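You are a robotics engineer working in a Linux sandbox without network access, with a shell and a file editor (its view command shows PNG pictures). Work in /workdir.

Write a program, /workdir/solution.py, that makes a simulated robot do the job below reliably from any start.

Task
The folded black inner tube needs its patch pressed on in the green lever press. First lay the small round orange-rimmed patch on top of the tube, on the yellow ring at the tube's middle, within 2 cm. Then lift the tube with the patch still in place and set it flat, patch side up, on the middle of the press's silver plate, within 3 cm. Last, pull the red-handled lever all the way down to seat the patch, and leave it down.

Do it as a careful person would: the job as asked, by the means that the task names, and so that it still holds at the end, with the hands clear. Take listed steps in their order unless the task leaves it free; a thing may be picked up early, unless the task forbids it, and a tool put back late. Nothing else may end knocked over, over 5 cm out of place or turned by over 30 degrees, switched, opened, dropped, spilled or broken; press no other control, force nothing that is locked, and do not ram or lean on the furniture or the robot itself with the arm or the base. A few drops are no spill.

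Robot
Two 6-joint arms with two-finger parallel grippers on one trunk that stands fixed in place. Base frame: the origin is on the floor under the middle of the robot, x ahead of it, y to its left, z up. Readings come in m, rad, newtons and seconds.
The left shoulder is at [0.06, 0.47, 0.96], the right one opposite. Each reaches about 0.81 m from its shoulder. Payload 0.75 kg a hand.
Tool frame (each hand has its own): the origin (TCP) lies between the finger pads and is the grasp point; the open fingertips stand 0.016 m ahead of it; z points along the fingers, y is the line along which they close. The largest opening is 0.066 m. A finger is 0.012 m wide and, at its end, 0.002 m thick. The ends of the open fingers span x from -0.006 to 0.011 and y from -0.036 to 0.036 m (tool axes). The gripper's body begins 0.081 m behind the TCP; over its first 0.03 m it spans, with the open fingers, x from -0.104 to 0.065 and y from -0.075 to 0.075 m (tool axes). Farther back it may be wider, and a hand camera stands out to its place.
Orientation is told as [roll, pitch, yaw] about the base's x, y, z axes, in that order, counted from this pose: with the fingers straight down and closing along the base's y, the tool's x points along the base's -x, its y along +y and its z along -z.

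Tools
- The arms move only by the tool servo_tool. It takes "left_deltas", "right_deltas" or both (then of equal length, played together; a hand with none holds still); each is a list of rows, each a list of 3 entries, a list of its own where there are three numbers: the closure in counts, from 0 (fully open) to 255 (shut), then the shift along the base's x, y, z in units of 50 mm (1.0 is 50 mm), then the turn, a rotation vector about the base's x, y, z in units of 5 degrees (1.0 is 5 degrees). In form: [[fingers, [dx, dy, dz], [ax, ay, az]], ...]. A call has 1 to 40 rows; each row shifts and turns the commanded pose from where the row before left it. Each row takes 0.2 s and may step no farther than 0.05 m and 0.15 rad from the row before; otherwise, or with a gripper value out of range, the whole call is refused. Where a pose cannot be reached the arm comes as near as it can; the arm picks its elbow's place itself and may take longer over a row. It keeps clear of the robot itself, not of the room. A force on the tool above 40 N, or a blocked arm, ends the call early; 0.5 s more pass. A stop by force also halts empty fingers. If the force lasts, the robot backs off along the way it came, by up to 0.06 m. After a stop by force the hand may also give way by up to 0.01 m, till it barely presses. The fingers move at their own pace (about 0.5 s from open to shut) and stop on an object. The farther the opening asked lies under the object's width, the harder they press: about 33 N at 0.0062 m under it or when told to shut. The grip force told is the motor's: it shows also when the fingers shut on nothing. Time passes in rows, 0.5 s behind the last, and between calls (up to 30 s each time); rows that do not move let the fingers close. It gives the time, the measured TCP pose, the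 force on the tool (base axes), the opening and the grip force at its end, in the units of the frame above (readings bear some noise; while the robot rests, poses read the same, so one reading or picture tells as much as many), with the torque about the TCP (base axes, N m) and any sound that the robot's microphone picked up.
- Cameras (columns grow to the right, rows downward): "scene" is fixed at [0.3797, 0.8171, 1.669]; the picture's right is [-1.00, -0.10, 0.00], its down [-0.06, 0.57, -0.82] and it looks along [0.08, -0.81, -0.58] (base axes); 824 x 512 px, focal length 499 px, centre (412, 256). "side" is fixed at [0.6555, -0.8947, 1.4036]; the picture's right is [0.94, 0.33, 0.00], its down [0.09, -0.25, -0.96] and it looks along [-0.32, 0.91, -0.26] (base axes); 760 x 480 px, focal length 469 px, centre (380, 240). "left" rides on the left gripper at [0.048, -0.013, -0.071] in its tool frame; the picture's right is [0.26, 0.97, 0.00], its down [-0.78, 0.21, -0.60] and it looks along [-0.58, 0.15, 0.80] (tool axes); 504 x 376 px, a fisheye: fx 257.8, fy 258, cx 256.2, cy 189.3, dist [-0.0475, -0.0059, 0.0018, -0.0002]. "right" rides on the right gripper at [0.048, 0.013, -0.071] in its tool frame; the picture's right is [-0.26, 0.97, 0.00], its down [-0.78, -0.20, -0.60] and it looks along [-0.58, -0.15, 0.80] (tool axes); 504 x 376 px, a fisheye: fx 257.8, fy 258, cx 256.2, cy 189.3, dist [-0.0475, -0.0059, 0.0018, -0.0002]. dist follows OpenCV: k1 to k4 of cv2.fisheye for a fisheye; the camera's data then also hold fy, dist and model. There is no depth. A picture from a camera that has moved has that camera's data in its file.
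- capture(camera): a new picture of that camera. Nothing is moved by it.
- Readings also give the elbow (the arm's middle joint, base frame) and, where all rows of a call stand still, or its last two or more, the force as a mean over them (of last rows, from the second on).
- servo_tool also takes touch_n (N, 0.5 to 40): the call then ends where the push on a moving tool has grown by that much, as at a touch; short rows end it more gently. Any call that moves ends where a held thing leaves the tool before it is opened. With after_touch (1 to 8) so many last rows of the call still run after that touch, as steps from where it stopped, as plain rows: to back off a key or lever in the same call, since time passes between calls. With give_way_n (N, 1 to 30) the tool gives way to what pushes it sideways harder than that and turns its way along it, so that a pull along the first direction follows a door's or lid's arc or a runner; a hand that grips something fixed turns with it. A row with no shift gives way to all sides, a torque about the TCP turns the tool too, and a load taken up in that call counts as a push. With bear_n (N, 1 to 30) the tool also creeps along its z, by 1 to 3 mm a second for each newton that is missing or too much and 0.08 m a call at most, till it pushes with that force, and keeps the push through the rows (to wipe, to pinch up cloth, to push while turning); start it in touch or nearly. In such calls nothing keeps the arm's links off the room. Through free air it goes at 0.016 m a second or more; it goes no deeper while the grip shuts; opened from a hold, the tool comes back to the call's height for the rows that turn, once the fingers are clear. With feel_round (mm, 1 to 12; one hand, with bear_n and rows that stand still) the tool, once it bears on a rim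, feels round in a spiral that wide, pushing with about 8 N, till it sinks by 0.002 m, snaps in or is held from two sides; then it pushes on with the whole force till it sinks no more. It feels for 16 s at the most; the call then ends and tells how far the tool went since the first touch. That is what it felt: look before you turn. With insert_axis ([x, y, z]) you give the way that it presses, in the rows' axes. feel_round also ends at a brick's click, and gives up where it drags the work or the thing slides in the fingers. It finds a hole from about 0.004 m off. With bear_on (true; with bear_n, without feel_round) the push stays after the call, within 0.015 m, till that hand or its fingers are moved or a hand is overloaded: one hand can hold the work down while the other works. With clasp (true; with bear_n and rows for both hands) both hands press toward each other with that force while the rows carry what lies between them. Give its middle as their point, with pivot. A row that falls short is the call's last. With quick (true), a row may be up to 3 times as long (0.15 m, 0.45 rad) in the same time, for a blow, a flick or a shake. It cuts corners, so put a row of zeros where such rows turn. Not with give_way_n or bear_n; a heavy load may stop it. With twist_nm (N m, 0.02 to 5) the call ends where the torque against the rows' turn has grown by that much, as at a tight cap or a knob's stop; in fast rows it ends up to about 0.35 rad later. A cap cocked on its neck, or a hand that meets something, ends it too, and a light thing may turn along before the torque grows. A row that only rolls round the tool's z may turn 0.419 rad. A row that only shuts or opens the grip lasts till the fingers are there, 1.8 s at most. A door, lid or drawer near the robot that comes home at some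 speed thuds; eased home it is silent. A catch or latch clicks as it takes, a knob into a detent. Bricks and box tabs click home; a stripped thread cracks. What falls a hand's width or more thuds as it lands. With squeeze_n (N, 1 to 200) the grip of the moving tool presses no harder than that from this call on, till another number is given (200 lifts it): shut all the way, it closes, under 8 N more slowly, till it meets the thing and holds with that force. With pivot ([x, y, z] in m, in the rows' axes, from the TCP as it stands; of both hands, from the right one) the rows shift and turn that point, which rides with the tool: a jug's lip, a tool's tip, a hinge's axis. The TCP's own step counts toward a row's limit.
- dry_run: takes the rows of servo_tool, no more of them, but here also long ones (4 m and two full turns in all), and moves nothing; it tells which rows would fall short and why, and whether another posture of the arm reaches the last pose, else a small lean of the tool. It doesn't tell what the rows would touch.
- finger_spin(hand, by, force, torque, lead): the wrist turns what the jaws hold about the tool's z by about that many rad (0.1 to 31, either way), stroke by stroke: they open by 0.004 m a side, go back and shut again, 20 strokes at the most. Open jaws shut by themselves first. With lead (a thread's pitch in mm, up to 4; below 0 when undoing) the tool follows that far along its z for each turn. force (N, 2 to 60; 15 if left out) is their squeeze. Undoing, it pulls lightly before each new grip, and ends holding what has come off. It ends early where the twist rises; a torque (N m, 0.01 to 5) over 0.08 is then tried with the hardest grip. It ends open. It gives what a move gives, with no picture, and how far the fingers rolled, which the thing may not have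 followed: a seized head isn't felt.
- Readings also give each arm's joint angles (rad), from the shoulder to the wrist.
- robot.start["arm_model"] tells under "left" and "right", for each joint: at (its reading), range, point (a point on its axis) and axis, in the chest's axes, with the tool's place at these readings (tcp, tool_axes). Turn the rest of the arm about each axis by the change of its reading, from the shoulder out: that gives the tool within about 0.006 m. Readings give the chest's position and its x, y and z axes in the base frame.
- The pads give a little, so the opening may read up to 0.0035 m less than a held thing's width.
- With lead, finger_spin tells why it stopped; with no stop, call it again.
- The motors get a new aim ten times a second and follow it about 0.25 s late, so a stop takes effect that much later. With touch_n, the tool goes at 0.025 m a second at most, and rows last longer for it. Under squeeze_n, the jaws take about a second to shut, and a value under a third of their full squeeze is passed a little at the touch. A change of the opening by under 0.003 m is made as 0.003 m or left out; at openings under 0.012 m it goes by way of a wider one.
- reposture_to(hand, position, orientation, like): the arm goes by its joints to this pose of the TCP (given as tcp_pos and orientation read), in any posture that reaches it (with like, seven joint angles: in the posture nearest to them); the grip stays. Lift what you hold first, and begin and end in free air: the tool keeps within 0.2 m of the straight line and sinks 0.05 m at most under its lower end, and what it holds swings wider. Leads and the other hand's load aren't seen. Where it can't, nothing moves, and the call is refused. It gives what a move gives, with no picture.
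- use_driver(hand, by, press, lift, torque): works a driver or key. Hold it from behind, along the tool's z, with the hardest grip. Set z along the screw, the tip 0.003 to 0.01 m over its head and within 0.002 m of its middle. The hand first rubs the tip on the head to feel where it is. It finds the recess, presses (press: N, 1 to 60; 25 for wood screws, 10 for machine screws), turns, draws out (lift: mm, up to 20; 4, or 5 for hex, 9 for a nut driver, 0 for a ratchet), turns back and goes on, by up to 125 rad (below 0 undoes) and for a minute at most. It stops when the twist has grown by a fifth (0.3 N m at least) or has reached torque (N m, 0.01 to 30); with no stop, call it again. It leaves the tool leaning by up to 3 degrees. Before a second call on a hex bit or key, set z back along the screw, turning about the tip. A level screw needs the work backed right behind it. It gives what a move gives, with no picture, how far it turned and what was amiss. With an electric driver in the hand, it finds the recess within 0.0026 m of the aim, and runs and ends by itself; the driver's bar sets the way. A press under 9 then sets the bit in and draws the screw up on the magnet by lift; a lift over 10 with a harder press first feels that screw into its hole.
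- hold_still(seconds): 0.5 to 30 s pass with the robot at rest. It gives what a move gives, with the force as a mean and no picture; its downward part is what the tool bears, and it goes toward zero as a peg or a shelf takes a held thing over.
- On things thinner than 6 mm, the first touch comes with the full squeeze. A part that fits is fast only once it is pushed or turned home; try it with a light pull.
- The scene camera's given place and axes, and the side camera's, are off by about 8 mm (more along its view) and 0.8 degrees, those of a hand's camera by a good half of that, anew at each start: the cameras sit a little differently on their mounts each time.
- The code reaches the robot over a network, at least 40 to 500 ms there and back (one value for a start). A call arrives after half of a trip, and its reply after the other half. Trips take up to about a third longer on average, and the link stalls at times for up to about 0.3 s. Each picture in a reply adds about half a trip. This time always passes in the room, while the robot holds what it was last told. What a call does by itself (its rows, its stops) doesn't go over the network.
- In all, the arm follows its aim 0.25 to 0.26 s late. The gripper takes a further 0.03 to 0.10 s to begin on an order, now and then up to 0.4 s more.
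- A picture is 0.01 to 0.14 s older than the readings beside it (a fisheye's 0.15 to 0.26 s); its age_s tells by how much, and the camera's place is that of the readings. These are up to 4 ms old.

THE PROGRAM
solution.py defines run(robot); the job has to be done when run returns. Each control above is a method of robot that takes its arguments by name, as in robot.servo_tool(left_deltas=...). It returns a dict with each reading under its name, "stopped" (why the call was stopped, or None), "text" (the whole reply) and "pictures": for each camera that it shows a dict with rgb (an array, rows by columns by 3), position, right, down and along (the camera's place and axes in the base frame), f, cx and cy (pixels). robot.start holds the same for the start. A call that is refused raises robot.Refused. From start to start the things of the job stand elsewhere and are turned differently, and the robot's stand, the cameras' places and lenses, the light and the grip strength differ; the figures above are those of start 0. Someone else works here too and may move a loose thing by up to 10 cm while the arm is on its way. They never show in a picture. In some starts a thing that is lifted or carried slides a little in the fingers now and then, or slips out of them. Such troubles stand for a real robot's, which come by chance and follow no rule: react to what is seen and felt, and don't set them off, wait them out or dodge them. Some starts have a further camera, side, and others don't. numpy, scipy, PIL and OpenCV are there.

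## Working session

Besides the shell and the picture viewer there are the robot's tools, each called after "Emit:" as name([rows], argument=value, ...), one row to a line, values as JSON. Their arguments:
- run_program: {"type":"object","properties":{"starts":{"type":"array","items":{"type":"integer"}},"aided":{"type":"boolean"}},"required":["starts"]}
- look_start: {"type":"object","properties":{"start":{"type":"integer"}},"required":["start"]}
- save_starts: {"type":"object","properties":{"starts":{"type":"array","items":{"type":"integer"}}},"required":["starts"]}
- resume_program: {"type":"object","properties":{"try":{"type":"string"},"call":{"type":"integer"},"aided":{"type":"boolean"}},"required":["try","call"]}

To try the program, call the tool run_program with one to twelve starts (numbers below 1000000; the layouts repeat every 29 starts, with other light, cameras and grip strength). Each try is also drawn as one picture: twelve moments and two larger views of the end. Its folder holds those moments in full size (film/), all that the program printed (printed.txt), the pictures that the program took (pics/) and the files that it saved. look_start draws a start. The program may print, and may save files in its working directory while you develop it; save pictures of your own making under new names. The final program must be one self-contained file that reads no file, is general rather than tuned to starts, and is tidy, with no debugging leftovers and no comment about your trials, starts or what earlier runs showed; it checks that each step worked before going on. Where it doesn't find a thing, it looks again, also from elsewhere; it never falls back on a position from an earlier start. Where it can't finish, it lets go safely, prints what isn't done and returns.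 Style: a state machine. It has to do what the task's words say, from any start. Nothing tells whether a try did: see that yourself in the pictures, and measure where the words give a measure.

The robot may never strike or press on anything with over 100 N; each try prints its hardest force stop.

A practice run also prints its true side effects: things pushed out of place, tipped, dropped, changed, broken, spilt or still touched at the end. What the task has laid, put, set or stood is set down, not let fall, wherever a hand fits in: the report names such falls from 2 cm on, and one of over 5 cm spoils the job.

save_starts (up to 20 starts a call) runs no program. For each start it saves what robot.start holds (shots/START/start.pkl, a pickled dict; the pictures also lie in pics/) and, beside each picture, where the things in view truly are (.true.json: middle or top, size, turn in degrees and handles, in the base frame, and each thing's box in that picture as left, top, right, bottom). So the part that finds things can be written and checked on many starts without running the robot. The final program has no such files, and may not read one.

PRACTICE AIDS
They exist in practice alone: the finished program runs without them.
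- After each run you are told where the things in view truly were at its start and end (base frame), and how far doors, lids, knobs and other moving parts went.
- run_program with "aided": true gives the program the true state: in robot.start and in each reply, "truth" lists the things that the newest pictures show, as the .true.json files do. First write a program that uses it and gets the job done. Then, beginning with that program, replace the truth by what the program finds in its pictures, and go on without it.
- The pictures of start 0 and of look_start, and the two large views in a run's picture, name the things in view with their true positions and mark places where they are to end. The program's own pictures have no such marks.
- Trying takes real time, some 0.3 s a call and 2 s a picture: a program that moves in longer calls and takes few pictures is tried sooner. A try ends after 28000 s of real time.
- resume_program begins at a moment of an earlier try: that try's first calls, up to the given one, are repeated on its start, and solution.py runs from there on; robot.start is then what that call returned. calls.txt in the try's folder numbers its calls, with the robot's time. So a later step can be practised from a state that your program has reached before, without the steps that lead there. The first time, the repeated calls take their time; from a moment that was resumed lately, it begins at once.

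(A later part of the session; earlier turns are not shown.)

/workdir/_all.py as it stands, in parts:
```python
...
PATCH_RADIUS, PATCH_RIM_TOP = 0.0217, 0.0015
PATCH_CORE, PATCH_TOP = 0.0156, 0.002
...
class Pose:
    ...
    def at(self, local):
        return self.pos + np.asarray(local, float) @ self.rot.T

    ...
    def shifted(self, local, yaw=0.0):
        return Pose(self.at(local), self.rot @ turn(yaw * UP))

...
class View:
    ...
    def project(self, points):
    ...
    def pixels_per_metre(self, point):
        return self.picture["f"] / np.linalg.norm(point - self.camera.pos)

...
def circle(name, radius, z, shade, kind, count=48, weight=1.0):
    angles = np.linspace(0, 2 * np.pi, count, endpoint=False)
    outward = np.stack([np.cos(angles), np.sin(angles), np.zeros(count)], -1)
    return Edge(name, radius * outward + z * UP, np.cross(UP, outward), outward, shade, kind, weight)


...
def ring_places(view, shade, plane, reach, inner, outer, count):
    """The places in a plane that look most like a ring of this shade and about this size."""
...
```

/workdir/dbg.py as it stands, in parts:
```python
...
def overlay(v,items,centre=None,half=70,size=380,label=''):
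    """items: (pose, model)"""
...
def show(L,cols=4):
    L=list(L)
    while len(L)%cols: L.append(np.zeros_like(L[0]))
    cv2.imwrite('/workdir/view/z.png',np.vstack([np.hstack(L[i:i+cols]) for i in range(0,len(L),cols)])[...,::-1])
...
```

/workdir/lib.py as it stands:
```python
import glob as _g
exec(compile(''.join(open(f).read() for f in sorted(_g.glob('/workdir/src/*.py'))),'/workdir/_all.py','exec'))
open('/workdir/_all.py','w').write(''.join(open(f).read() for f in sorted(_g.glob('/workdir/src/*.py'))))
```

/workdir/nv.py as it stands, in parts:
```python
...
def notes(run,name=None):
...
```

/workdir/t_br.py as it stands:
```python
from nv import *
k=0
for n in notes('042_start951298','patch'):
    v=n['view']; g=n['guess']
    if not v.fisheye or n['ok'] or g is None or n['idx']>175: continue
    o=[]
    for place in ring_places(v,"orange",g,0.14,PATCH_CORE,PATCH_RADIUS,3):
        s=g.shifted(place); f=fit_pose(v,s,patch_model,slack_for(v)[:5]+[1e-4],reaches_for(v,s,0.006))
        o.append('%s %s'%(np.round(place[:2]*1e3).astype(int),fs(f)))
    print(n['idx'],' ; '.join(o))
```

```bash
cd /workdir && cat src/50_world.py src/70_job.py
```

```text
# ---------------------------------------------------------------- what is known of the bench

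# The pad comes down aslant and can squeeze the patch forward until its own back edge rests on the tube.
# With the tube this far forward of the plate's middle, that leaves the patch no room to creep off the ring.
TUBE_SEAT = np.array([-0.014, 0.0, 0.0])


@dataclass(eq=False)
class Thing:
    name: str
    find: Callable
    rise: float                  # of its origin over what it stands on
    pose: Pose = None            # None while it is not found
    seen_by: Arm = None          # the hand that last saw it there


@dataclass(eq=False)
class Load(Thing):
    """A thing that is carried, and how it is held."""
    rim: np.ndarray = None       # balls along its edge, in its own frame
    grip: np.ndarray = None      # where the fingertips go, in its own frame
    ahead: float = 0.0           # and how far past that place they go
    leeway: tuple = ()           # how far they may be off on closing: ahead or behind, aside, above
    bear: float = 0.0            # how far the command goes below the place, so that both fingertips touch down
    tilts: tuple = ()            # of the hand, the best one first
    opening: float = 0.0
    widths: tuple = ()           # openings that mean a sound hold
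    squeeze: float = 200.0
    relay_cost: float = 0.0      # of setting it down on the way, in the planner's terms
    tolerance: float = 0.0       # how far off its goal it may be seen to lie
    failed: tuple = ()           # the hand's azimuth and tilt in grasps that came to nothing

    def grasp(self, pose, azimuth, tilt):
        """The tool pose that holds it as it lies at `pose`. If it leans, the fingers close along its slope,
        and the hand stands steep enough to clear the bench both now and once the load is level."""
        away, aside = np.arctan(pose.normal @ turn(azimuth * UP) / pose.normal[2])[:2]
        rot = turn(-aside * heading(azimuth)) @ grip_rotation(azimuth, tilt - max(away, 0.0))
        return tool_at(pose.at(self.grip) + self.ahead * heading(azimuth), rot)

    def over(self, pose, height):
        """A pose moved up or down until the load's lowest edge is where it would be if it lay level at a height."""
        dip = np.max(self.rim[:, 2] - self.rim[:, :3] @ pose.rot[2])
        return pose.plus((height + dip - pose.pos[2]) * UP)


class World:
    """Places are told in the frame in which the press was first found, to which each hand aligns itself."""

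    def __init__(self):
        self.press = Thing("press", find_plate, PLATE_RISE)
        self.tub = Thing("tub", find_tub, 0.0)
        self.patch = Load("patch", find_patch, 0.0, rim=balls_round(0.003 * UP, PATCH_RADIUS, 0.003, 16),
                          grip=np.zeros(3), leeway=(0.005, 0.005, 0.0), bear=0.004,
                          tilts=np.radians([22, 15, 30, 38, 44, 50, 55]), opening=0.058, widths=(0.039, 0.047),
                          squeeze=8.0, relay_cost=0.35, tolerance=0.013)
        self.tube = Load("tube", find_tube, TUBE_THICK, rim=TUBE_RIM,
                         grip=VALVE + 0.004 * UP, ahead=-0.003, leeway=(0.0025, 0.005, 0.004),
                         tilts=np.radians([50, 55]), opening=0.03, widths=(0.0045, 0.009),
                         relay_cost=0.8, tolerance=0.01)
        self.lever = 0.0

    def on_bench(self, point, margin=0.0):
        x, y, _ = self.press.pose.local(point)
        return BENCH_X[0] + margin < x < BENCH_X[1] - margin and BENCH_Y[0] + margin < y < BENCH_Y[1] - margin

    def on_plate(self, point):
        return np.all(np.abs(self.press.pose.local(point)[:2]) < PLATE_HALF)

    def on_tube(self, point):
        return self.tube.pose is not None and np.all(np.abs(self.tube.pose.local(point)[:2]) < TUBE_HALF)

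    def height(self, thing, point):
        """The height of a thing's origin when it lies at a place."""
        if thing is self.patch and self.on_tube(point):
            return self.tube.pose.pos[2]
        return BENCH_Z + PLATE_RISE * (isinstance(thing, Load) and self.on_plate(point)) + thing.rise

    def may_lean(self, thing, pose):
        """Whether a thing that lies here may be propped up by the edge of the tube or of the plate."""
        if not isinstance(thing, Load):
            return False
        if thing is self.patch and self.on_tube(pose.pos) and self.tube.pose.tilt > 0.001:
            return True
        rim, middle = placed(pose, thing.rim), balls_round(pose.pos, 0.012, 0.0, 6)
        return max(self.height(thing, ball[:3]) for ball in rim) > min(self.height(thing, ball[:3]) for ball in middle)

    def can_lie(self, load, pose):
        return self.on_bench(pose.pos, 0.015) and not self.may_lean(load, pose)

    def goal(self, load):
        return self.tube.pose.pos if load is self.patch else self.press.pose.at(TUBE_SEAT) + load.rise * UP

    def in_place(self, load):
        """Whether a hand has seen a load at its goal. The patch may have shifted a little on its way to the press."""
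        shift = 0.004 * (load is self.patch and self.on_plate(self.tube.pose.pos))
        return load.seen_by is not None and flat(load.pose.pos - self.goal(load)) < load.tolerance + shift

    def missing(self):
        return [thing for thing in (self.press, self.tube, self.patch) if thing.pose is None]

    def put(self, thing, pose, seen_by=None):
        """Note a thing's new pose, or None if it is lost. A patch on the tube goes along with it."""
        patch = self.patch
        if thing is self.tube and patch.pose is not None and self.on_tube(patch.pose.pos):
            patch.pose = pose and pose @ thing.pose.inverse() @ patch.pose
            patch.seen_by = patch.seen_by if seen_by else None
        thing.pose, thing.seen_by = pose, seen_by

    def sight(self, thing, view, arm=None):
        """Seek a thing in a view, near its last place or else all over the bench; True if it is there.
        A hand that sees the fixed press, or anything that lies level, learns its own pose by it."""
        if thing.pose is not None:
            fit = thing.find(view, thing.pose, 0.06 if thing is self.press else 0.14)
        else:
            middle = self.press.pose.at([np.mean(BENCH_X), np.mean(BENCH_Y), thing.rise - PLATE_RISE])
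            fit = thing.find(view, Pose.level(middle, self.press.pose.yaw), 0.33)
        if fit is None or not self.on_bench(fit.pose.pos, -0.04):
            return False
        if thing is self.press:
            if arm.align(view, fit, thing.pose, known=[0, 1, 2, 3, 4, 5]) is None:
                arm.doubt *= 2
                return False
            thing.seen_by = arm
            return True
        seen, height = fit.pose, self.height(thing, fit.pose.pos)
        if arm is not None:
            level = Pose.level([*seen.pos[:2], height], seen.yaw)
            seen = None if self.may_lean(thing, seen) else arm.align(view, fit, level, known=[2, 3, 4])
        lies_askew = seen is None
        self.put(thing, fit.pose if lies_askew else Pose.level(view.onto(seen.pos, height), seen.yaw), arm)
        return True

    def observe(self, view, arm):
        """Note all that a hand's view shows."""
        for thing in (self.press, self.tube, self.patch):
            self.sight(thing, view, arm)
        if self.tub.pose is None:
            self.sight(self.tub, view, arm)

    def obstacles(self, load=None, wary=1.0, handle=True):
        """What a hand with this load keeps clear of, as pairs of balls and the margin to them."""
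        tall = [press_balls(self.press.pose, self.lever, handle)]
        low = [plate_balls(self.press.pose)]
        if self.tub.pose is not None:
            tall.append(tub_balls(self.tub.pose))
        if self.tube.pose is not None and load is not self.tube:
            low.append(placed(self.tube.pose, np.vstack([TUBE_RIM, VALVE_BALLS])))
        if self.patch.pose is not None and load is self.tube and not self.on_tube(self.patch.pose.pos):
            low.append(placed(self.patch.pose, self.patch.rim))
        return [(np.vstack(tall), 0.04 * wary), (np.vstack(low), 0.015 * wary)]


# ---------------------------------------------------------------- the job

LEVER_TILT = np.radians(100)     # fingers a little upward: the arm stays bent, and the pull runs along them
HANDLE_DEPTH = 0.017             # of the handle's middle behind the grasp point
LEVER_DOWN = np.radians(34.5)    # beyond this it has snapped home; the tube stops it short of its full travel
MOST_VISITS = 30                 # to any one state


class Failed(Exception):
    """The job cannot go on."""


class Job:
    """A state machine: each state is a method that returns the next state, or None at the end."""

    def __init__(self, robot):
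        self.robot, self.world = robot, World()
        self.arms = [Arm(robot, side) for side in ("left", "right")]
        self.cameras = [name for name in ("scene", "side") if name in robot.start["pictures"]]
        self.arm = None              # the arm that is away from home
        self.load = None             # the thing being worked on
        self.plan = None             # how it is to be carried
        self.hold = None             # its pose in the tool's frame while it is held
        self.trail = []              # tool poses on the way it has been carried
        self.watch = None            # on the tube while it is held
        self.hinge = None            # of the lever, as the hand on its handle reckons it
        self.visits = Counter()      # to each state

    def run(self):
        state = self.survey
        try:
            while state is not None:
                self.visits[state] += 1
                if self.visits[state] > MOST_VISITS:
                    raise Failed(f"too many attempts at '{state.__name__}'")
                try:
                    state = state()
                except Stopped:
                    state = self.recover
        except (Failed, self.robot.Refused) as reason:
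            self.give_up(reason)

    # ------------------------------------------------------------ finding out

    def survey(self):
        """Seek what is not found yet with the fixed cameras."""
        world = self.world
        for view in self.fixed_views():
            if world.press.pose is None:
                world.press.pose = find_press(view)
            for thing in (world.tube, world.patch, world.tub):
                if world.press.pose is not None and thing.pose is None:
                    world.sight(thing, view)
            if not world.missing():
                return self.decide
        return self.search_press if world.press.pose is None else self.search_bench

    def search_press(self):
        """Seek the press with the hands' cameras, from close to their homes."""
        for arm, swerve in product(self.arms, np.radians([-20, -45, 0, 20, 45])):
            self.use(arm)
            arm.go(Pose(arm.home.pos + [-0.06, 0, 0.05], grip_rotation(swerve, np.radians(50))))
            seen = find_press(arm.look())
            if seen is not None:
                self.world.press.pose = Pose.level([*seen.pos[:2], BENCH_Z + PLATE_RISE], seen.yaw)
                return self.survey
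        raise Failed("the press is not to be seen")

    def search_bench(self):
        """Look the bench over with the hands' cameras."""
        world = self.world
        for x, y in [(-0.03, -0.22), (-0.03, -0.35), (0.0, -0.05), (0.1, -0.25), (0.0, 0.1)]:
            place = world.press.pose.at([x, y, -PLATE_RISE])
            for arm in self.nearest_arms(place):
                for vantage in vantages(world, arm, place)[:1]:
                    self.look_from(arm, vantage)
                    if not world.missing():
                        return self.decide
        raise Failed(" and ".join(thing.name for thing in world.missing()) + " not to be seen")

    def decide(self):
        """Choose the first step that is not done yet."""
        world = self.world
        self.load = next((load for load in (world.patch, world.tube) if not world.in_place(load)), None)
        if self.load is None:
            return self.grip_lever
        self.plan = plan_carry(world, self.arms, self.load)
        if self.plan is None and self.load.seen_by and self.load is world.patch and world.on_plate(world.tube.pose.pos):
            self.load, self.plan = world.tube, plan_removal(world, self.arms)
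        if self.plan is None and self.load.seen_by:
            return self.look_again
        self.use(self.plan.arm if self.plan else self.nearest_arms(self.load.pose.pos)[0])
        return self.pick if self.load.seen_by is self.arm else self.inspect

    def look_again(self):
        """Doubt a sighting for which there is no plan, and seek the load afresh."""
        if self.visits[self.look_again] > 2:
            raise Failed(f"no arm can bring the {self.load.name} to its place")
        self.use(None)
        self.world.put(self.load, None)
        return self.survey

    def inspect(self):
        """Have the working hand look at the press, at the load and at the other loose thing."""
        world = self.world
        if world.missing():
            return self.survey
        self.look_at(world.press)
        self.load.seen_by = None
        for thing in (self.load, world.tube, world.patch):
            if not self.look_at(thing):
                world.put(thing, None)
                return self.survey
        return self.decide

    # ------------------------------------------------------------ carrying the patch and the tube

    def pick(self):
        """Steer the fingers onto the load, with a new look at every step."""
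        world, arm, load = self.world, self.arm, self.load
        planned, borne = load.pose.pos, 0.0
        self.travel(stand_off(load.grasp(load.pose, *self.plan.approach), HOVER), load)
        arm.set_opening(load.opening)
        for _ in range(12):
            if not world.sight(load, arm.look(), arm):
                break
            if flat(load.pose.pos - planned) > 0.03:
                return self.withdraw
            grasp = load.grasp(load.pose, *self.plan.approach)
            miss = arm.pose.at(TIP) - grasp.at(TIP)
            ahead, aside, above = miss @ turn(azimuth_of(grasp) * UP)
            aligned = abs(ahead) < load.leeway[0] and abs(aside) < load.leeway[1]
            upper_tip = above + abs(arm.pose.rot[:, 1] @ load.pose.normal) * arm.opening / 2
            if aligned and upper_tip < load.leeway[2] + borne / 4:
                return self.lift
            off_line = flat(miss - above * way_out(grasp) / way_out(grasp)[2])
            if above < 0.014 and (aligned or not borne and off_line < 0.006):
                arm.go(grasp.plus(-load.bear * UP), speed=0.04)
                borne += load.bear
            else:
                distance = 0.025 if above > 0.028 or off_line > 0.012 else 0.01
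                arm.go(stand_off(grasp, distance).plus(borne * UP), speed=0.05)
                borne = 0.0
        return self.abandon_grasp

    def lift(self):
        """Close the fingers and raise the load. The tube has to come up level."""
        arm, load = self.arm, self.load
        arm.set_opening(max(load.widths[0] - 0.007, 0.0), squeeze_n=load.squeeze)
        if not self.holding():
            return self.abandon_grasp
        self.hold, self.trail = arm.pose.inverse() @ load.pose, []
        self.watch = TubeWatch(arm.look(), arm.pose, load.pose) if load is self.world.tube else None
        arm.go(self.carrying_pose(), speed=0.04, within=0.005)
        if not self.holding() or (not self.look_while_holding() and len(load.failed) < 3):
            return self.abandon_grasp
        return self.carry

    def abandon_grasp(self):
        """Have the planner prefer another grasp."""
        self.load.failed += (self.plan.approach,)
        return self.put_down

    def put_down(self):
        """Leave what is held, to be taken anew."""
        self.lower()
        return self.withdraw

    def carry(self):
        """Bring the held load over its goal, or over a place from which another grasp takes it on."""
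        world, arm, load = self.world, self.arm, self.load
        start = self.carrying_pose()
        leg = plan_placing(world, arm, load, start, self.hold, self.destination(), WORST_COST)
        if leg.arm is None:
            places = relay_places(world, self.arms, load, 20) + relay_places(world, [arm], load, 5)
            legs = (plan_placing(world, arm, load, start, self.hold, place, WORST_COST) for place in places)
            leg = next((replace(leg, relay=True) for leg in legs if leg.arm), None)
            if leg is None:
                raise Failed(f"there is no place within reach for the {load.name}")
            load.failed += (self.plan.approach,)
        self.plan = replace(leg, approach=self.plan.approach, relay=leg.relay or self.plan.relay)
        poses = between([start @ self.hold, *leg.path], 0.015, 0.1)
        for stage in np.array_split(poses, np.ceil(len(poses) / 5)):
            self.trail.append(arm.pose)
            arm.go(*(pose @ self.hold.inverse() for pose in stage), speed=0.06)
            if not self.holding():
                return self.withdraw
            self.look_while_holding()
            if flat(self.destination() - leg.end.pos) > 0.03:
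                return self.carry
        return self.set_down

    def set_down(self):
        """Lower the load, steering by what it is to lie on, until it rests there."""
        world, arm, load = self.world, self.arm, self.load
        descents = 0
        for allowed in load.tolerance * np.array([0.3, 0.4, 0.5, 0.6, 0.7, 0.8]):
            if load is world.patch and not self.plan.relay and world.tube.seen_by is None:
                self.check_tube()
            place = Pose(self.destination(), self.plan.end.rot)
            miss = (arm.pose @ self.hold).pos - place.pos
            if flat(miss) > 0.03:
                return self.carry
            over = flat(miss) < allowed
            if over and (miss[2] < 0.003 or descents == 2):
                return self.withdraw
            descents = descents + 1 if over else 0
            arm.go(place.plus((-0.003 if over else 0.009) * UP) @ self.hold.inverse(), speed=0.03)
            if not self.holding():
                break
            self.look_while_holding()
        return self.put_down

    def withdraw(self):
        """Open the hand and draw it clear."""
        arm, load = self.arm, self.load
        if self.hold:
            pose = arm.pose @ self.hold
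            self.world.put(load, Pose.level([*pose.pos[:2], self.world.height(load, pose.pos)], pose.yaw))
        self.hold, load.seen_by = None, None
        arm.set_opening(load.opening, squeeze_n=200)
        clear = HOVER - (arm.pose.at(TIP)[2] - load.pose.at(load.grip)[2])
        arm.go(stand_off(arm.pose, max(clear, 0.01)), speed=0.05, within=0.01)
        arm.set_opening(FULL_OPENING)
        return self.inspect

    def recover(self):
        """After a stop, back away from whatever was met. What is still held is put down, to be taken anew."""
        arm = self.arm
        if self.hold and not self.holding():
            return self.withdraw
        if self.hold:
            if self.trail:
                arm.go(arm.pose.plus(0.01 * unit(self.trail[-1].pos - arm.pose.pos)), speed=0.04)
            return self.abandon_grasp
        arm.go(arm.pose.plus([-0.025, 0.0, 0.015]), speed=0.04)
        arm.set_opening(FULL_OPENING, squeeze_n=200)
        if arm.wound_up():
            arm.unwind()
        return self.inspect if self.load else self.survey

    # ------------------------------------------------------------ the lever

    def grip_lever(self):
        """Steer the nearer hand onto the red handle and close it."""
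        press = self.world.press.pose
        handle = handle_pose(press, self.world.lever).pos
        self.use(self.nearest_arms(handle)[0])
        arm, rot = self.arm, grip_rotation(press.yaw, LEVER_TILT)

        def facing_handle(distance):
            return Pose(handle + (HANDLE_DEPTH - distance) * rot[:, 2], rot)

        self.travel(facing_handle(0.14))
        for distance in (0.07, 0.0):
            for shift in ([0, 0, 0], [0.03, 0, -0.02], [0, 0.03, 0], [0, -0.06, 0]):
                if any(shift):
                    arm.go(arm.pose.shifted(shift))
                handle = self.sight_handle()
                if handle is not None:
                    break
            else:
                return self.check_lever
            arm.go(facing_handle(distance), speed=0.06, within=0.004)
        arm.set_opening(0.0, squeeze_n=200)
        return self.pull_lever if arm.opening > HANDLE_RADIUS else self.release_lever

    def pull_lever(self):
        """Draw the handle along its arc, stroke by stroke, until it goes no farther."""
        world, arm = self.world, self.arm
        axis, stalls = -world.press.pose.rot[:, 1], 0
        while arm.opening > HANDLE_RADIUS and world.lever < LEVER_TRAVEL + np.radians(4):
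            stroke = np.radians(5 if world.lever < LEVER_TRAVEL - np.radians(8) else 2.5)
            start, radial = arm.pose, unit(arm.pose.pos - self.hinge)
            give = np.clip(0.0003 * (arm.force @ radial), -0.005, 0.005) * radial
            end = Pose(start.swung(self.hinge, turn(stroke * axis)).pos + give, start.rot)
            arm.play(between([start, end], 0.007, 0.1))
            gain = np.arcsin(np.cross(radial, unit(arm.pose.pos - self.hinge)) @ axis)
            world.lever += gain
            stalls = stalls + 1 if gain < np.radians(0.8) else 0
            if stalls >= (2 if world.lever > LEVER_TRAVEL - np.radians(3) else 4):
                break
        world.lever = np.clip(world.lever, 0.0, LEVER_TRAVEL)
        return self.release_lever

    def release_lever(self):
        """Let go of the handle and draw back."""
        self.arm.set_opening(FULL_OPENING)
        self.arm.go(self.arm.pose.shifted([0, 0, -0.11]), speed=0.06)
        return self.check_lever

    def check_lever(self):
        """See where the lever stays: with the hand that let go of it, or else with the fixed cameras."""
        world = self.world
        if self.sight_handle() is None:
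            self.use(None)
            angles = (lever_angle_in(view, world.press.pose) for view in self.fixed_views())
            world.lever = np.clip(next((a for a in angles if a is not None), world.lever), 0.0, LEVER_TRAVEL)
        return self.grip_lever if world.lever < LEVER_DOWN else self.finish

    def finish(self):
        """Take the hand home."""
        self.use(None)
        print("Done: the patch is on the tube, the tube is on the plate and the lever is down.")

    def give_up(self, reason):
        """Set down what is held, take the hand away and tell what is left undone."""
        world, arm = self.world, self.arm
        try:
            if arm is not None:
                self.lower()
                arm.set_opening(FULL_OPENING)
                arm.go(arm.pose.shifted([0, 0, -HOVER]), speed=0.05)
                self.hold = None
                self.use(None)
        except (Stopped, self.robot.Refused):
            print("The hand could not be taken home.")
        known = not world.missing()
        steps = {"the patch is not on the ring": known and world.in_place(world.patch),
                 "the tube is not on the plate": known and world.in_place(world.tube),
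                 "the lever is not down": world.lever > LEVER_DOWN}
        print(f"Not finished ({reason}): " + ", ".join(step for step, done in steps.items() if not done) + ".")

    # ------------------------------------------------------------ helpers

    def fixed_views(self):
        return (View(self.robot.capture(camera=name)["pictures"][name]) for name in self.cameras)

    def nearest_arms(self, place):
        return sorted(self.arms, key=lambda arm: flat(place - arm.shoulder))

    def use(self, arm):
        """Make this the working arm; the other one goes home first."""
        if self.arm not in (None, arm):
            self.travel(self.arm.home)
        self.arm = arm

    def travel(self, end, load=None):
        """Move the working hand to a pose, round whatever stands in the way."""
        arm, world = self.arm, self.world
        path = [end]
        if world.press.pose is not None:
            _, path = route(world, arm, arm.pose, end, hand_body(arm.opening), world.obstacles(load, wary=1.8))
        arm.go(*path)

    def look_from(self, arm, vantage):
        self.use(arm)
        self.travel(vantage)
        self.world.observe(arm.look(), arm)

    def look_at(self, thing):
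        """See a thing with the working hand, from other sides if need be, unless it has already; True if it has."""
        for vantage in vantages(self.world, self.arm, thing.pose.pos):
            if thing.seen_by is not self.arm:
                self.look_from(self.arm, vantage)
        return thing.seen_by is self.arm

    def sight_handle(self):
        """The handle's middle as the working hand sees it, or None.
        At the top it tells where the hinge is, and once it has been pulled, how far down the lever is."""
        world, press = self.world, self.world.press.pose
        seen = find_handle(self.arm.look(), handle_pose(press, world.lever), 0.08)
        if seen is None:
            return None
        if self.hinge is None or world.lever == 0:
            self.hinge = seen.pos + press.rot @ (HINGE - handle_at(world.lever)[0])
        else:
            world.lever = np.clip(lever_angle_of((seen.pos - self.hinge) @ press.rot), 0.0, LEVER_TRAVEL)
        return seen.pos

    def holding(self):
        return self.load.widths[0] < self.arm.opening < self.load.widths[1]

    def carrying_pose(self):
        """The tool pose that holds the load over its present place, at the height for carrying."""
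        return lifted(self.world, self.load, self.arm.pose @ self.hold) @ self.hold.inverse()

    def destination(self):
        return self.plan.end.pos if self.plan.relay else self.world.goal(self.load)

    def lower(self):
        """Take what is held back along its way to where it can lie flat, and lower it until it is down there."""
        world, arm, load = self.world, self.arm, self.load
        while self.hold and self.holding() and self.trail and not world.can_lie(load, arm.pose @ self.hold):
            with suppress(Stopped):
                arm.go(self.trail.pop(), speed=0.06)
        if self.hold and self.holding():
            held = arm.pose @ self.hold
            with suppress(Stopped):
                arm.go(load.over(held, world.height(load, held.pos)) @ self.hold.inverse(), speed=0.03, within=0.005)

    def check_tube(self):
        """Ask the fixed cameras whether the tube has been moved. If not, the hand's last sight of it is the truer."""
        world, last = self.world, self.world.tube.pose
        if any(world.sight(world.tube, view) for view in self.fixed_views()):
            if flat(world.tube.pose.pos - last.pos) < 0.04:
                world.put(world.tube, last)

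    def look_while_holding(self):
        """See where the tube is: before a hand that brings the patch, or in the hand. False if it sags there."""
        world, arm = self.world, self.arm
        view = arm.look()
        if self.load is world.patch:
            view.hide((arm.pose @ self.hold).at(world.patch.rim[:, :3]), 12)
            world.tube.seen_by = None
            world.sight(world.tube, view, arm)
            return True
        hold = self.watch.level_hold(view, arm.pose)
        if hold is not None and np.linalg.norm(hold.pos - self.hold.pos) > 0.004:
            self.hold = hold
        return hold is not None


def run(robot):
    Job(robot).run()
```

```bash
cd /workdir && cat dbg.py t_fp.py; ls runs | tail -80 | tr '\n' ' '; nproc; cat mk.sh
```

```text
from lib import *
def overlay(v,items,centre=None,half=70,size=380,label=''):
    """items: (pose, model)"""
    c=v.project(items[0][0].pos) if centre is None else centre
    k=size/(2*half); M=np.array([[k,0,-(c[0]-half)*k],[0,k,-(c[1]-half)*k]])
    im=cv2.warpAffine(np.asarray(v.picture['rgb']),M,(size,size),flags=cv2.INTER_CUBIC)
    for pose,model in items:
        if pose is None: continue
        for e in model(pose.local(v.camera.pos)):
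            uv,n,off,vis,f=trace(v,pose,e,3.4)
            for p,nn,o,vv,ff in zip(uv,n,off,vis,f):
                q=(p-c+half)*k
                cv2.circle(im,(int(q[0]),int(q[1])),1,(0,255,0) if ff and abs(o)<1.2 else (255,0,255) if vv else (0,0,255),-1)
    if v.fisheye: im=im[::-1,::-1].copy()
    cv2.putText(im,label,(3,14),0,.5,(0,255,255),1); return im
def show(L,cols=4):
    L=list(L)
    while len(L)%cols: L.append(np.zeros_like(L[0]))
    cv2.imwrite('/workdir/view/z.png',np.vstack([np.hstack(L[i:i+cols]) for i in range(0,len(L),cols)])[...,::-1])
def fs(f): return ' '.join('%s %.2f/%.2f'%(k,f.found[k],f.shown[k]) for k in f.found)
import pickle
R0=np.diag([-1.,1.,-1.])
def toolpose(r,h): return Pose(np.array(r[h+'_tcp_pos']),Rotation.from_euler('xyz',r[h+'_orientation']).as_matrix()@R0)
def mount_of(pic,tool,w):
    v=View(pic); seen=fingertip_offset(v,tool,w)
    return None if seen is None else v.camera.inverse()@tool@seen.inverse()@v.camera
def handview(pic,tool,w,mount):
    v=View(pic,mount)
    for hull in finger_hulls(w): v.hide(tool.at(hull),4)
    return v
def resid(v,pose,model,reach=4):
    out={}
    for e in model(pose.local(v.camera.pos)):
        uv,n,off,vis,f=trace(v,pose,e,reach); out.setdefault(e.name,[]).extend(off[f])
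    return {k:np.array(a) for k,a in out.items()}
def shots(run,h):
    """yield (index, view, tool, opening, truth) for hand pictures of a recorded run"""
    import glob
    L=pickle.load(open(glob.glob(f'/workdir/runs/{run}*')[0]+'/log.pkl','rb')); last=L[0][2]; items=[]; mounts=[]
    for i,(n,k,r) in enumerate(L):
        if h+'_tcp_pos' in r: last=r
        if h in r.get('pictures',{}): items.append((i,r,toolpose(last,h),last[h+'_gripper_width']))
    mount=None
    for i,r,tool,w in items:
        if w>.045: mount=mount_of(r['pictures'][h],tool,w)
        if mount: break
    for i,r,tool,w in items[1:]:
        yield i,handview(r['pictures'][h],tool,w,mount),tool,w,{t['name']:t for t in r.get('truth',[])}
def rect(v,p,res=.0003,hx=.12,hy=.06):
    X,Y=np.meshgrid(np.arange(-hx,hx,res),np.arange(hy,-hy,-res)); uv=v.project(p.at(np.stack([X,Y,0*X],-1))).astype(np.float32)
    o=cv2.remap(np.asarray(v.picture['rgb']),uv[...,0],uv[...,1],cv2.INTER_CUBIC); return (255*(o/255.)**.7).astype(np.uint8)
from lib import *
import pickle,sys
from PIL import Image
for run in sys.argv[1:]:
    L=pickle.load(open('runs/%s/log.pkl'%run,'rb')); print(run,list(L[0][2]['pictures']),[(n,k) for n,k,r in L[1:4] if n=='capture'])
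    for n,k,r in L[1:3]:
        if n!='capture': continue
        v=View(r['pictures'][k['camera']]); T={t['name']:t for t in r['truth']}; print(k,T['vulcaniser plate']['top'],v.camera.pos)
        area = Pose.level([0.55, 0.1, BENCH_Z + PLATE_RISE]); red=blob_places(v, "red", area.plus(HANDLE_UP[2] * UP), 0.45, 5)
        for g,reach in [(area.shifted(p - [HANDLE_UP[0], 0, 0]), 0.04) for p in red] + [(area, 0.3)]:
            spread = np.array([reach, reach, *slack_for(v)[2:5], .6]) / 2
            s=island_pose(v,g,'green',PLATE_OUTLINE,spread); f=fit_pose(v,s,plate_model,spread,reaches_for(v,s,.004),g)
            print(' guess',g.pos.round(3),'fit',f.pose.pos.round(3),round(np.degrees(f.pose.yaw)),{a:round(float(b),2) for a,b in f.found.items()})
        uv=v.project(np.array(T['vulcaniser plate']['top'])).astype(int); im=v.rgb[max(uv[1]-170,0):uv[1]+150,max(uv[0]-150,0):uv[0]+170].astype(np.uint8)
        Image.fromarray(cv2.resize(im,None,fx=2,fy=2)).save('view/z_%s.png'%run[-4:])
034_start2006 034_start2007 034_start2008 034_start2009 034_start2010 034_start2011 035_start2012 035_start2013 035_start2014 035_start2015 035_start2016 035_start2017 035_start2018 035_start2019 035_start2020 035_start2021 035_start2022 035_start2023 036_start2024 036_start2025 036_start2026 036_start2027 036_start2028 036_start2029 036_start2030 036_start2031 036_start2032 036_start2033 036_start2034 036_start2035 037_start2029 037_start3044 037_start3073 037_start3102 037_start3131 037_start3160 037_start3189 037_start3218 037_start3247 037_start3276 037_start3305 037_start3334 038_start107248 038_start118862 038_start129307 038_start140596 038_start151971 038_start162444 038_start41017 038_start52384 038_start63901 038_start74455 038_start85120 038_start96733 039_start200003 039_start211010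 039_start222017 039_start233024 039_start244031 039_start255038 039_start266045 039_start277052 039_start288059 039_start299066 039_start310073 039_start321080 040_start277052 041_start400011 041_start450123 041_start500236 041_start550350 041_start600465 041_start650581 041_start700698 041_start750816 041_start800935 041_start851055 041_start901176 041_start951298 042_start951298 2
cd /workdir; (cat src/*.py xlog.py fault.py trace.py; echo "FAULTS='$1'.split()") > solution.py; python3 -c "import ast;ast.parse(open('solution.py').read())"
```

```bash
cd /workdir && cat > t_br2.py <<'E'
from nv import *
ims=[]
for n in notes('042_start951298','patch'):
    v=n['view']; g=n['guess']
    if not v.fisheye or g is None or n['idx']>175: continue
    T=n['T']
    print(n['idx'],n['cam'],n['ok'],np.round(g.pos,3),[ (k,np.round(t.get('top',t.get('middle')),3)) for k,t in T.items() if 'patch' in k])
    if len(ims)<20 and n['idx']>20: ims.append(overlay(v,[(None,None)],centre=v.project(g.pos),half=50,size=250,label='%d %s'%(n['idx'],n['ok'])))
show(ims,5)
E
python3 t_br2.py; python3 t_br.py
```

```text
36 [-1 -3] rim 0.73/1.00 core 0.47/1.00 ; [-5 23] rim 0.15/1.00 core 0.00/1.00 ; [ -57 -129] rim 0.21/0.67 core 0.00/0.72
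38 [-63 113] rim 0.12/0.48 core 0.16/0.47 ; [ -1 -23] rim 0.19/1.00 core 0.00/1.00 ; [-33  91] rim 0.21/1.00 core 0.38/1.00
43 [ -7 -85] rim 0.17/0.42 core 0.41/0.41 ; [-125  -51] rim 0.21/0.88 core 0.16/1.00 ; [-85  25] rim 0.08/0.29 core 0.06/0.16
53 [ 1 -3] rim 0.50/1.00 core 1.00/1.00 ; [ 15 -91] rim 0.27/0.42 core 0.09/0.34 ; [ 77 -93] rim 0.17/1.00 core 0.28/1.00
86 [-5  3] rim 0.69/1.00 core 0.25/1.00 ; [-13  27] rim 0.23/1.00 core 0.12/1.00 ; [ 1 99] rim 0.15/1.00 core 0.12/1.00
119 [-53 117] rim 0.00/0.25 core 0.00/0.00 ; [ 23 139] rim 0.10/0.35 core 0.03/0.28 ; [-1  7] rim 0.60/1.00 core 0.22/1.00
121 [-53 117] rim 0.00/0.58 core 0.00/0.62 ; [-3  7] rim 0.65/1.00 core 0.22/1.00 ; [-73 -47] rim 0.00/0.77 core 0.28/0.94
123 [-1  3] rim 0.54/1.00 core 0.66/1.00 ; [-11 117] rim 0.02/0.83 core 0.19/1.00 ; [-7 33] rim 0.06/1.00 core 0.31/1.00
125 [-57 119] rim 0.21/0.60 core 0.00/0.62 ; [-3  5] rim 0.67/1.00 core 0.25/1.00 ; [-23  23] rim 0.08/1.00 core 0.31/1.00
127 [-95 123] rim 0.04/0.31 core 0.03/0.19 ; [-71  99] rim 0.40/0.94 core 0.00/1.00 ; [-5  5] rim 0.69/1.00 core 0.28/1.00
131 [-129   -3] rim 0.25/0.29 core 0.06/0.12 ; [-133  -29] rim 0.19/0.38 core 0.16/0.34 ; [-99 -33] rim 0.08/0.83 core 0.28/1.00
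157 [-23   5] rim 0.71/1.00 core 0.19/1.00 ; [-49   3] rim 0.02/1.00 core 0.31/1.00 ; [-75  51] rim 0.21/1.00 core 0.09/1.00
159 [-129   15] rim 0.21/1.00 core 0.19/1.00 ; [-83  49] rim 0.38/1.00 core 0.16/1.00 ; [-59  61] rim 0.17/1.00 core 0.06/1.00
161 [-7 -5] rim 0.67/1.00 core 0.25/1.00 ; [-33  -9] rim 0.06/1.00 core 0.25/1.00 ; [-135    9] rim 0.08/0.40 core 0.00/0.34
163 [-135   -1] rim 0.00/0.33 core 0.00/0.22 ; [-9 -1] rim 0.62/1.00 core 0.25/1.00 ; [ 13 -85] rim 0.00/0.75 core 0.19/0.84
165 [-137   55] rim 0.10/0.31 core 0.06/0.19 ; [-7  1] rim 0.75/1.00 core 0.25/1.00 ; [-117   17] rim 0.08/1.00 core 0.12/1.00
167 [-3 -1] rim 0.54/1.00 core 0.72/1.00 ; [-45  53] rim 0.27/1.00 core 0.00/1.00 ; [-133    3] rim 0.12/0.46 core 0.00/0.44
169 [-125  -23] rim 0.19/0.73 core 0.12/0.84 ; [-9 -3] rim 0.62/1.00 core 0.22/1.00 ; [-43  65] rim 0.15/1.00 core 0.28/1.00
172 [-133  -23] rim 0.02/0.25 core 0.03/0.03 ; [-9 -1] rim 0.71/1.00 core 0.19/1.00 ; [ 23 -83] rim 0.00/0.65 core 0.09/0.72
174 [-1 -1] rim 0.56/1.00 core 0.62/1.00 ; [-123   13] rim 0.02/0.83 core 0.28/1.00 ; [-75  29] rim 0.42/1.00 core 0.00/1.00Traceback (most recent call last):
  File "/workdir/t_br2.py", line 7, in <module>
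    print(n['idx'],n['cam'],n['ok'],np.round(g.pos,3),[ (k,np.round(t.get('top',t.get('middle')),3)) for k,t in T.items() if 'patch' in k])
                                                           ~~~~~~~~^^^^^^^^^^^^^^^^^^^^^^^^^^^^^^^^
    return _wrapfunc(a, 'round', decimals=decimals, out=out)
    return _wrapit(obj, method, *args, **kwds)
    result = getattr(arr, method)(*args, **kwds)
TypeError: unsupported operand type(s) for *: 'NoneType' and 'float'
```

View /workdir/view/z.png

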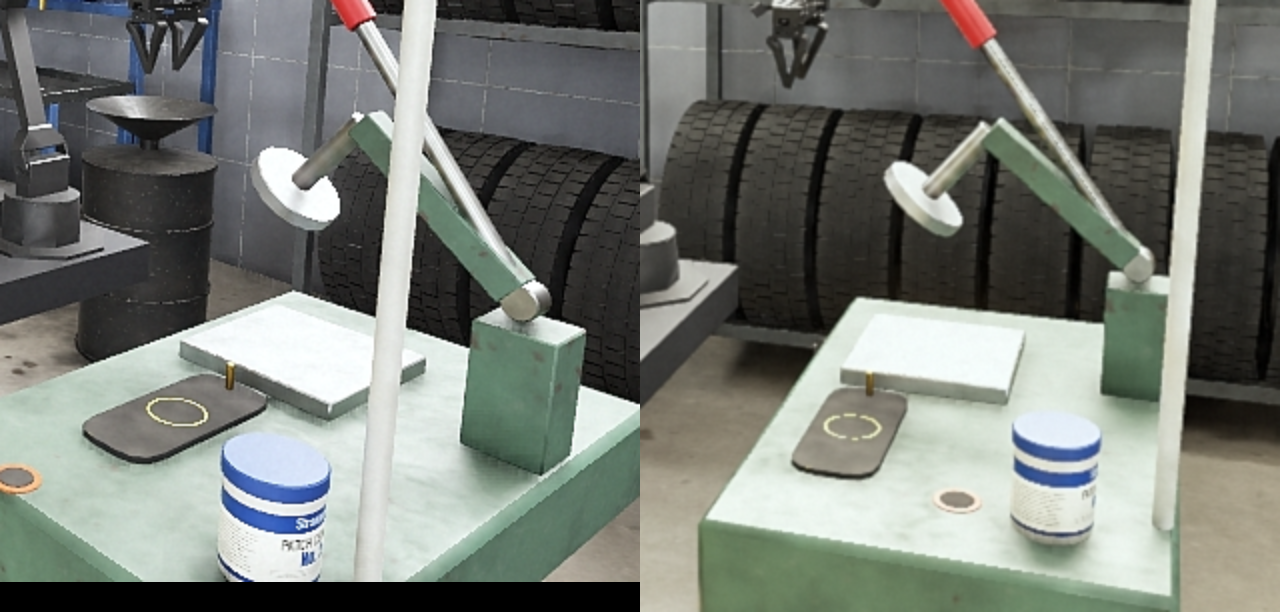

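```bash
cd /workdir && cat > t_br2.py <<'E'
from nv import *
ims=[]
for n in notes('042_start951298','patch'):
    v=n['view']; g=n['guess']
    if not v.fisheye or g is None or n['idx']>175: continue
    T=n['T']
    if len(ims)==0 and n['idx']>20: print(T)
    print(n['idx'],n['cam'],n['ok'],np.round(g.pos,3))
    if len(ims)<20 and n['idx']>20: ims.append(overlay(v,[(None,None)],centre=v.project(g.pos),half=50,size=250,label='%d %s'%(n['idx'],n['ok'])))
show(ims,5)
E
python3 t_br2.py
```

```text
3 right True [ 0.639 -0.079  0.88 ]
5 right True [ 0.66  -0.075  0.88 ]
8 right True [ 0.645 -0.075  0.88 ]
10 right True [ 0.646 -0.078  0.88 ]
12 right True [ 0.646 -0.077  0.88 ]
14 right True [ 0.647 -0.077  0.88 ]
{'tube patch': {'name': 'tube patch', 'centre': [0.486, 0.036, 0.881], 'size': [0.044, 0.044, 0.002], 'yaw': 171.0, 'tilt': 0, 'foot_top_z': [0.88, 0.882]}, 'folded inner tube': {'name': 'folded inner tube', 'centre': [0.586, 0.079, 0.897], 'size': [0.2, 0.085, 0.035], 'yaw': 90.0, 'tilt': 0, 'foot_top_z': [0.88, 0.915]}, 'vulcaniser plate': {'name': 'vulcaniser plate', 'top': [0.59, 0.3, 0.9], 'size': [0.18, 0.18], 'yaw': -90.0}, 'tube vulcaniser clamp lever': {'name': 'tube vulcaniser clamp lever', 'centre': [0.659, 0.3, 1.116], 'handles': [[0.6, 0.3, 1.29]], 'moves': 'turns', 'axis': [0.0, -1.0, 0.0], 'pivot': [0.8, 0.3, 1.02], 'now': 0.0, 'shut_open': [0.0, 40.0]}, 'tube vulcaniser switch': {'name': 'tube vulcaniser switch', 'centre': [0.436, 0.42, 0.83], 'handles': [[0.429, 0.42, 0.83]], 'moves': 'turns', 'axis': [1.0, 0.0, 0.0], 'pivot': [0.45, 0.42, 0.83], 'now': 0.0, 'shut_open': [0.0, 90.0]}, 'patch cement tub': {'name': 'patch cement tub', 'centre': [0.758, -0.03, 0.925], 'size': [0.072, 0.072, 0.09], 'yaw': 90.0, 'tilt': 0, 'foot_top_z': [0.88, 0.97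]}}
31 right True [0.512 0.034 0.88 ]
34 left True [0.508 0.032 0.88 ]
36 left False [0.506 0.027 0.88 ]
38 left False [0.506 0.027 0.88 ]
40 left True [0.506 0.027 0.88 ]
43 left False [0.506 0.022 0.88 ]
48 left True [0.506 0.022 0.88 ]
51 left True [ 0.527 -0.069  0.88 ]
53 left False [ 0.521 -0.064  0.88 ]
58 left True [ 0.521 -0.064  0.88 ]
61 left True [ 0.521 -0.064  0.88 ]
63 left True [ 0.518 -0.064  0.88 ]
65 left True [ 0.518 -0.064  0.88 ]
67 left True [ 0.518 -0.065  0.88 ]
86 left False [0.608 0.063 0.888]
88 left True [0.604 0.065 0.888]
119 left False [0.591 0.291 0.908]
121 left False [0.591 0.292 0.908]
123 left False [0.582 0.293 0.908]
125 left False [0.589 0.291 0.908]
127 left False [0.594 0.29  0.908]
131 left False [0.553 0.309 0.908]
133 left True [0.553 0.308 0.908]
157 left False [0.601 0.29  0.908]
159 left False [0.601 0.29  0.908]
161 left False [0.593 0.295 0.908]
163 left False [0.59  0.294 0.908]
165 left False [0.59  0.294 0.908]
167 left False [0.588 0.295 0.908]
169 left False [0.59  0.294 0.908]
172 left False [0.589 0.296 0.908]
174 left False [0.587 0.296 0.908]
```

View /workdir/view/z.png

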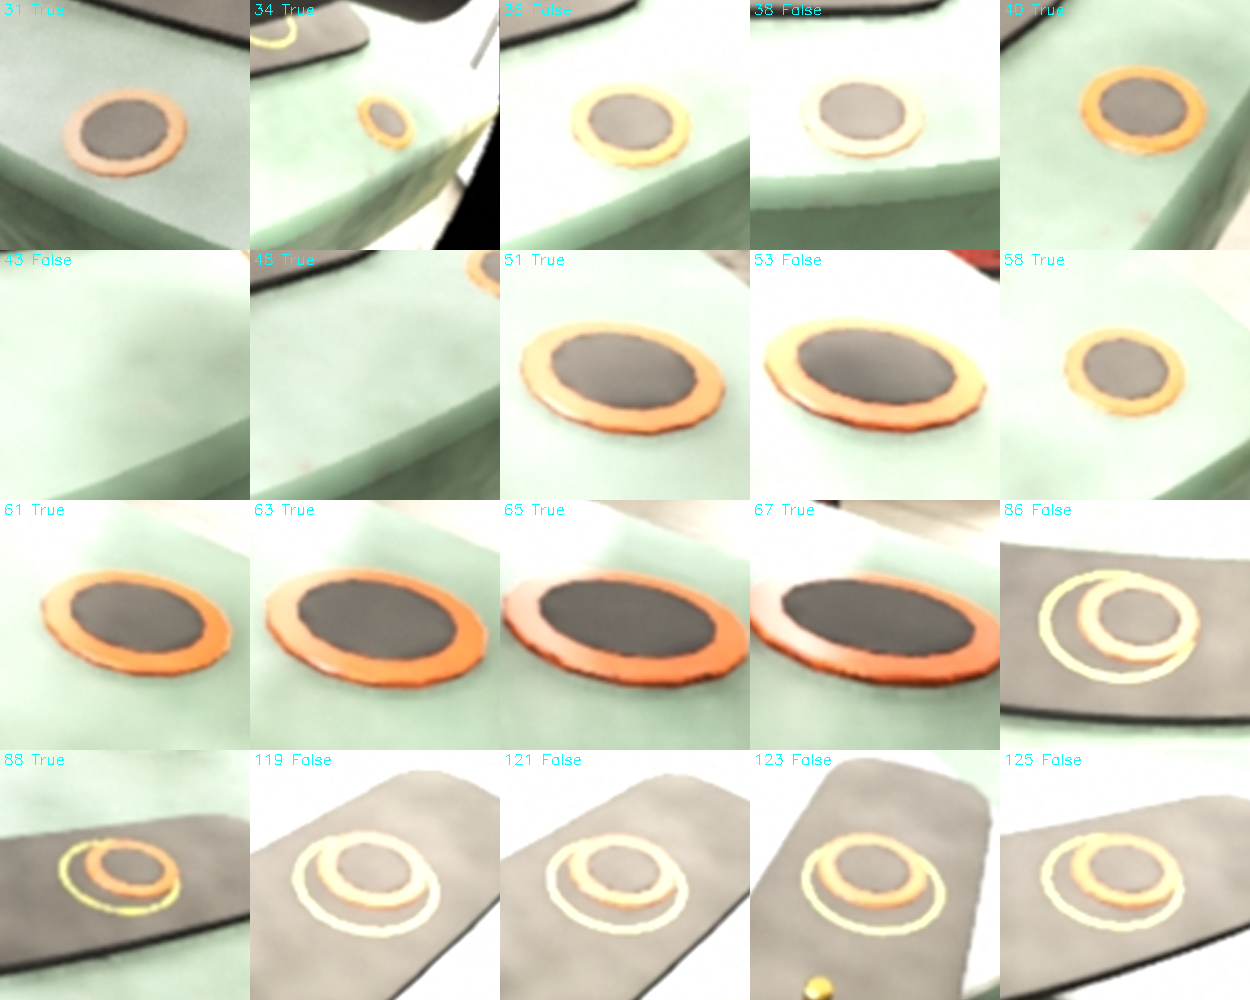

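```bash
cd /workdir && cat xlog.py && python3 - <<'E'
from nv import *
for n in notes('042_start951298','patch'):
    if n['idx'] in (36,38,53,86,119,123,133):
        v=n['view']
        pl=ring_places(v,"orange",n['guess'],0.03,PATCH_CORE,PATCH_RADIUS,1)
        p=n['guess'].shifted(pl[0]) if len(pl) else n['guess']
        print(n['idx'],v.pixels_per_metre(p.pos).round())
        for rad in (0,0.0187,0.034):
            uv=v.project(p.at(circle('x',rad,0.002,'','',8).points)).astype(int)
            print('  ',rad,[tuple(int(c) for c in v.rgb[b,a]) for a,b in uv][:8 if rad else 1])
E
```

```text
import pickle
class Rec:
    """dev: records every reply"""
    def __init__(s,robot): s._r=robot; s.start=robot.start; s.Refused=robot.Refused; s.log=[('start',{},robot.start)]; s.T={}; s._t(robot.start)
    def _t(s,r):
        for t in r.get('truth') or []: s.T[t['name']]=t
    def __getattr__(s,n):
        f=getattr(s._r,n)
        def g(**k):
            r=f(**k); s.log.append((n,k,r)); s._t(r); return r
        return g
    def save(s): pickle.dump(s.log,open('log.pkl','wb'))
def mm(v): return np.round(np.asarray(v)*1e3,1).tolist()
def dg(v): return np.round(np.degrees(v),1).tolist()
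36 1047.0
   0 [(210, 198, 181)]
   0.0187 [(255, 255, 203), (255, 255, 201), (255, 254, 199), (255, 253, 176), (255, 254, 172), (255, 255, 179), (253, 252, 196), (255, 255, 208)]
   0.034 [(255, 255, 255), (255, 255, 255), (255, 255, 255), (229, 251, 221), (157, 184, 149), (244, 255, 236), (248, 254, 240), (255, 255, 255)]
38 1039.0
   0 [(245, 255, 239)]
   0.0187 [(254, 255, 248), (255, 254, 223), (238, 222, 192), (247, 255, 241), (246, 255, 242), (252, 254, 247), (255, 255, 254), (254, 255, 249)]
   0.034 [(255, 255, 255), (246, 233, 208), (216, 204, 188), (184, 211, 176), (143, 168, 135), (255, 255, 255), (255, 255, 255), (255, 255, 255)]
53 2018.0
   0 [(163, 154, 142)]
   0.0187 [(254, 253, 210), (254, 254, 190), (255, 218, 165), (255, 207, 152), (255, 226, 155), (255, 254, 186), (254, 254, 207), (255, 255, 229)]
   0.034 [(255, 255, 255), (255, 255, 255), (255, 255, 254), (239, 255, 234), (252, 255, 244), (255, 255, 255), (254, 255, 255), (255, 255, 255)]
86 1084.0
   0 [(204, 191, 175)]
   0.0187 [(249, 233, 196), (214, 186, 157), (191, 178, 164), (195, 184, 162), (214, 192, 163), (255, 255, 227), (204, 191, 175), (203, 192, 176)]
   0.034 [(255, 255, 200), (180, 171, 154), (189, 178, 163), (194, 184, 169), (191, 180, 164), (214, 203, 186), (203, 189, 173), (207, 191, 166)]
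119 1018.0
   0 [(220, 205, 190)]
   0.0187 [(255, 255, 224), (215, 192, 169), (216, 202, 185), (218, 203, 186), (239, 208, 173), (255, 254, 231), (226, 213, 197), (222, 208, 193)]
   0.034 [(218, 206, 190), (216, 204, 187), (214, 204, 185), (214, 202, 186), (205, 196, 179), (233, 222, 207), (240, 225, 203), (222, 212, 189)]
123 1000.0
   0 [(198, 187, 172)]
   0.0187 [(255, 252, 194), (247, 208, 153), (207, 167, 139), (198, 175, 154), (246, 231, 173), (255, 241, 191), (205, 191, 172), (209, 189, 168)]
   0.034 [(191, 181, 166), (205, 196, 169), (192, 182, 163), (189, 179, 164), (188, 178, 163), (214, 204, 190), (208, 196, 180), (198, 188, 172)]
133 992.0
   0 [(232, 228, 181)]
   0.0187 [(204, 175, 144), (194, 147, 114), (211, 202, 167), (165, 157, 142), (166, 158, 144), (158, 151, 138), (170, 162, 148), (178, 157, 139)]
   0.034 [(178, 167, 155), (173, 152, 135), (177, 167, 154), (168, 160, 145), (228, 230, 227), (235, 237, 234), (234, 236, 233), (214, 206, 168)]
```

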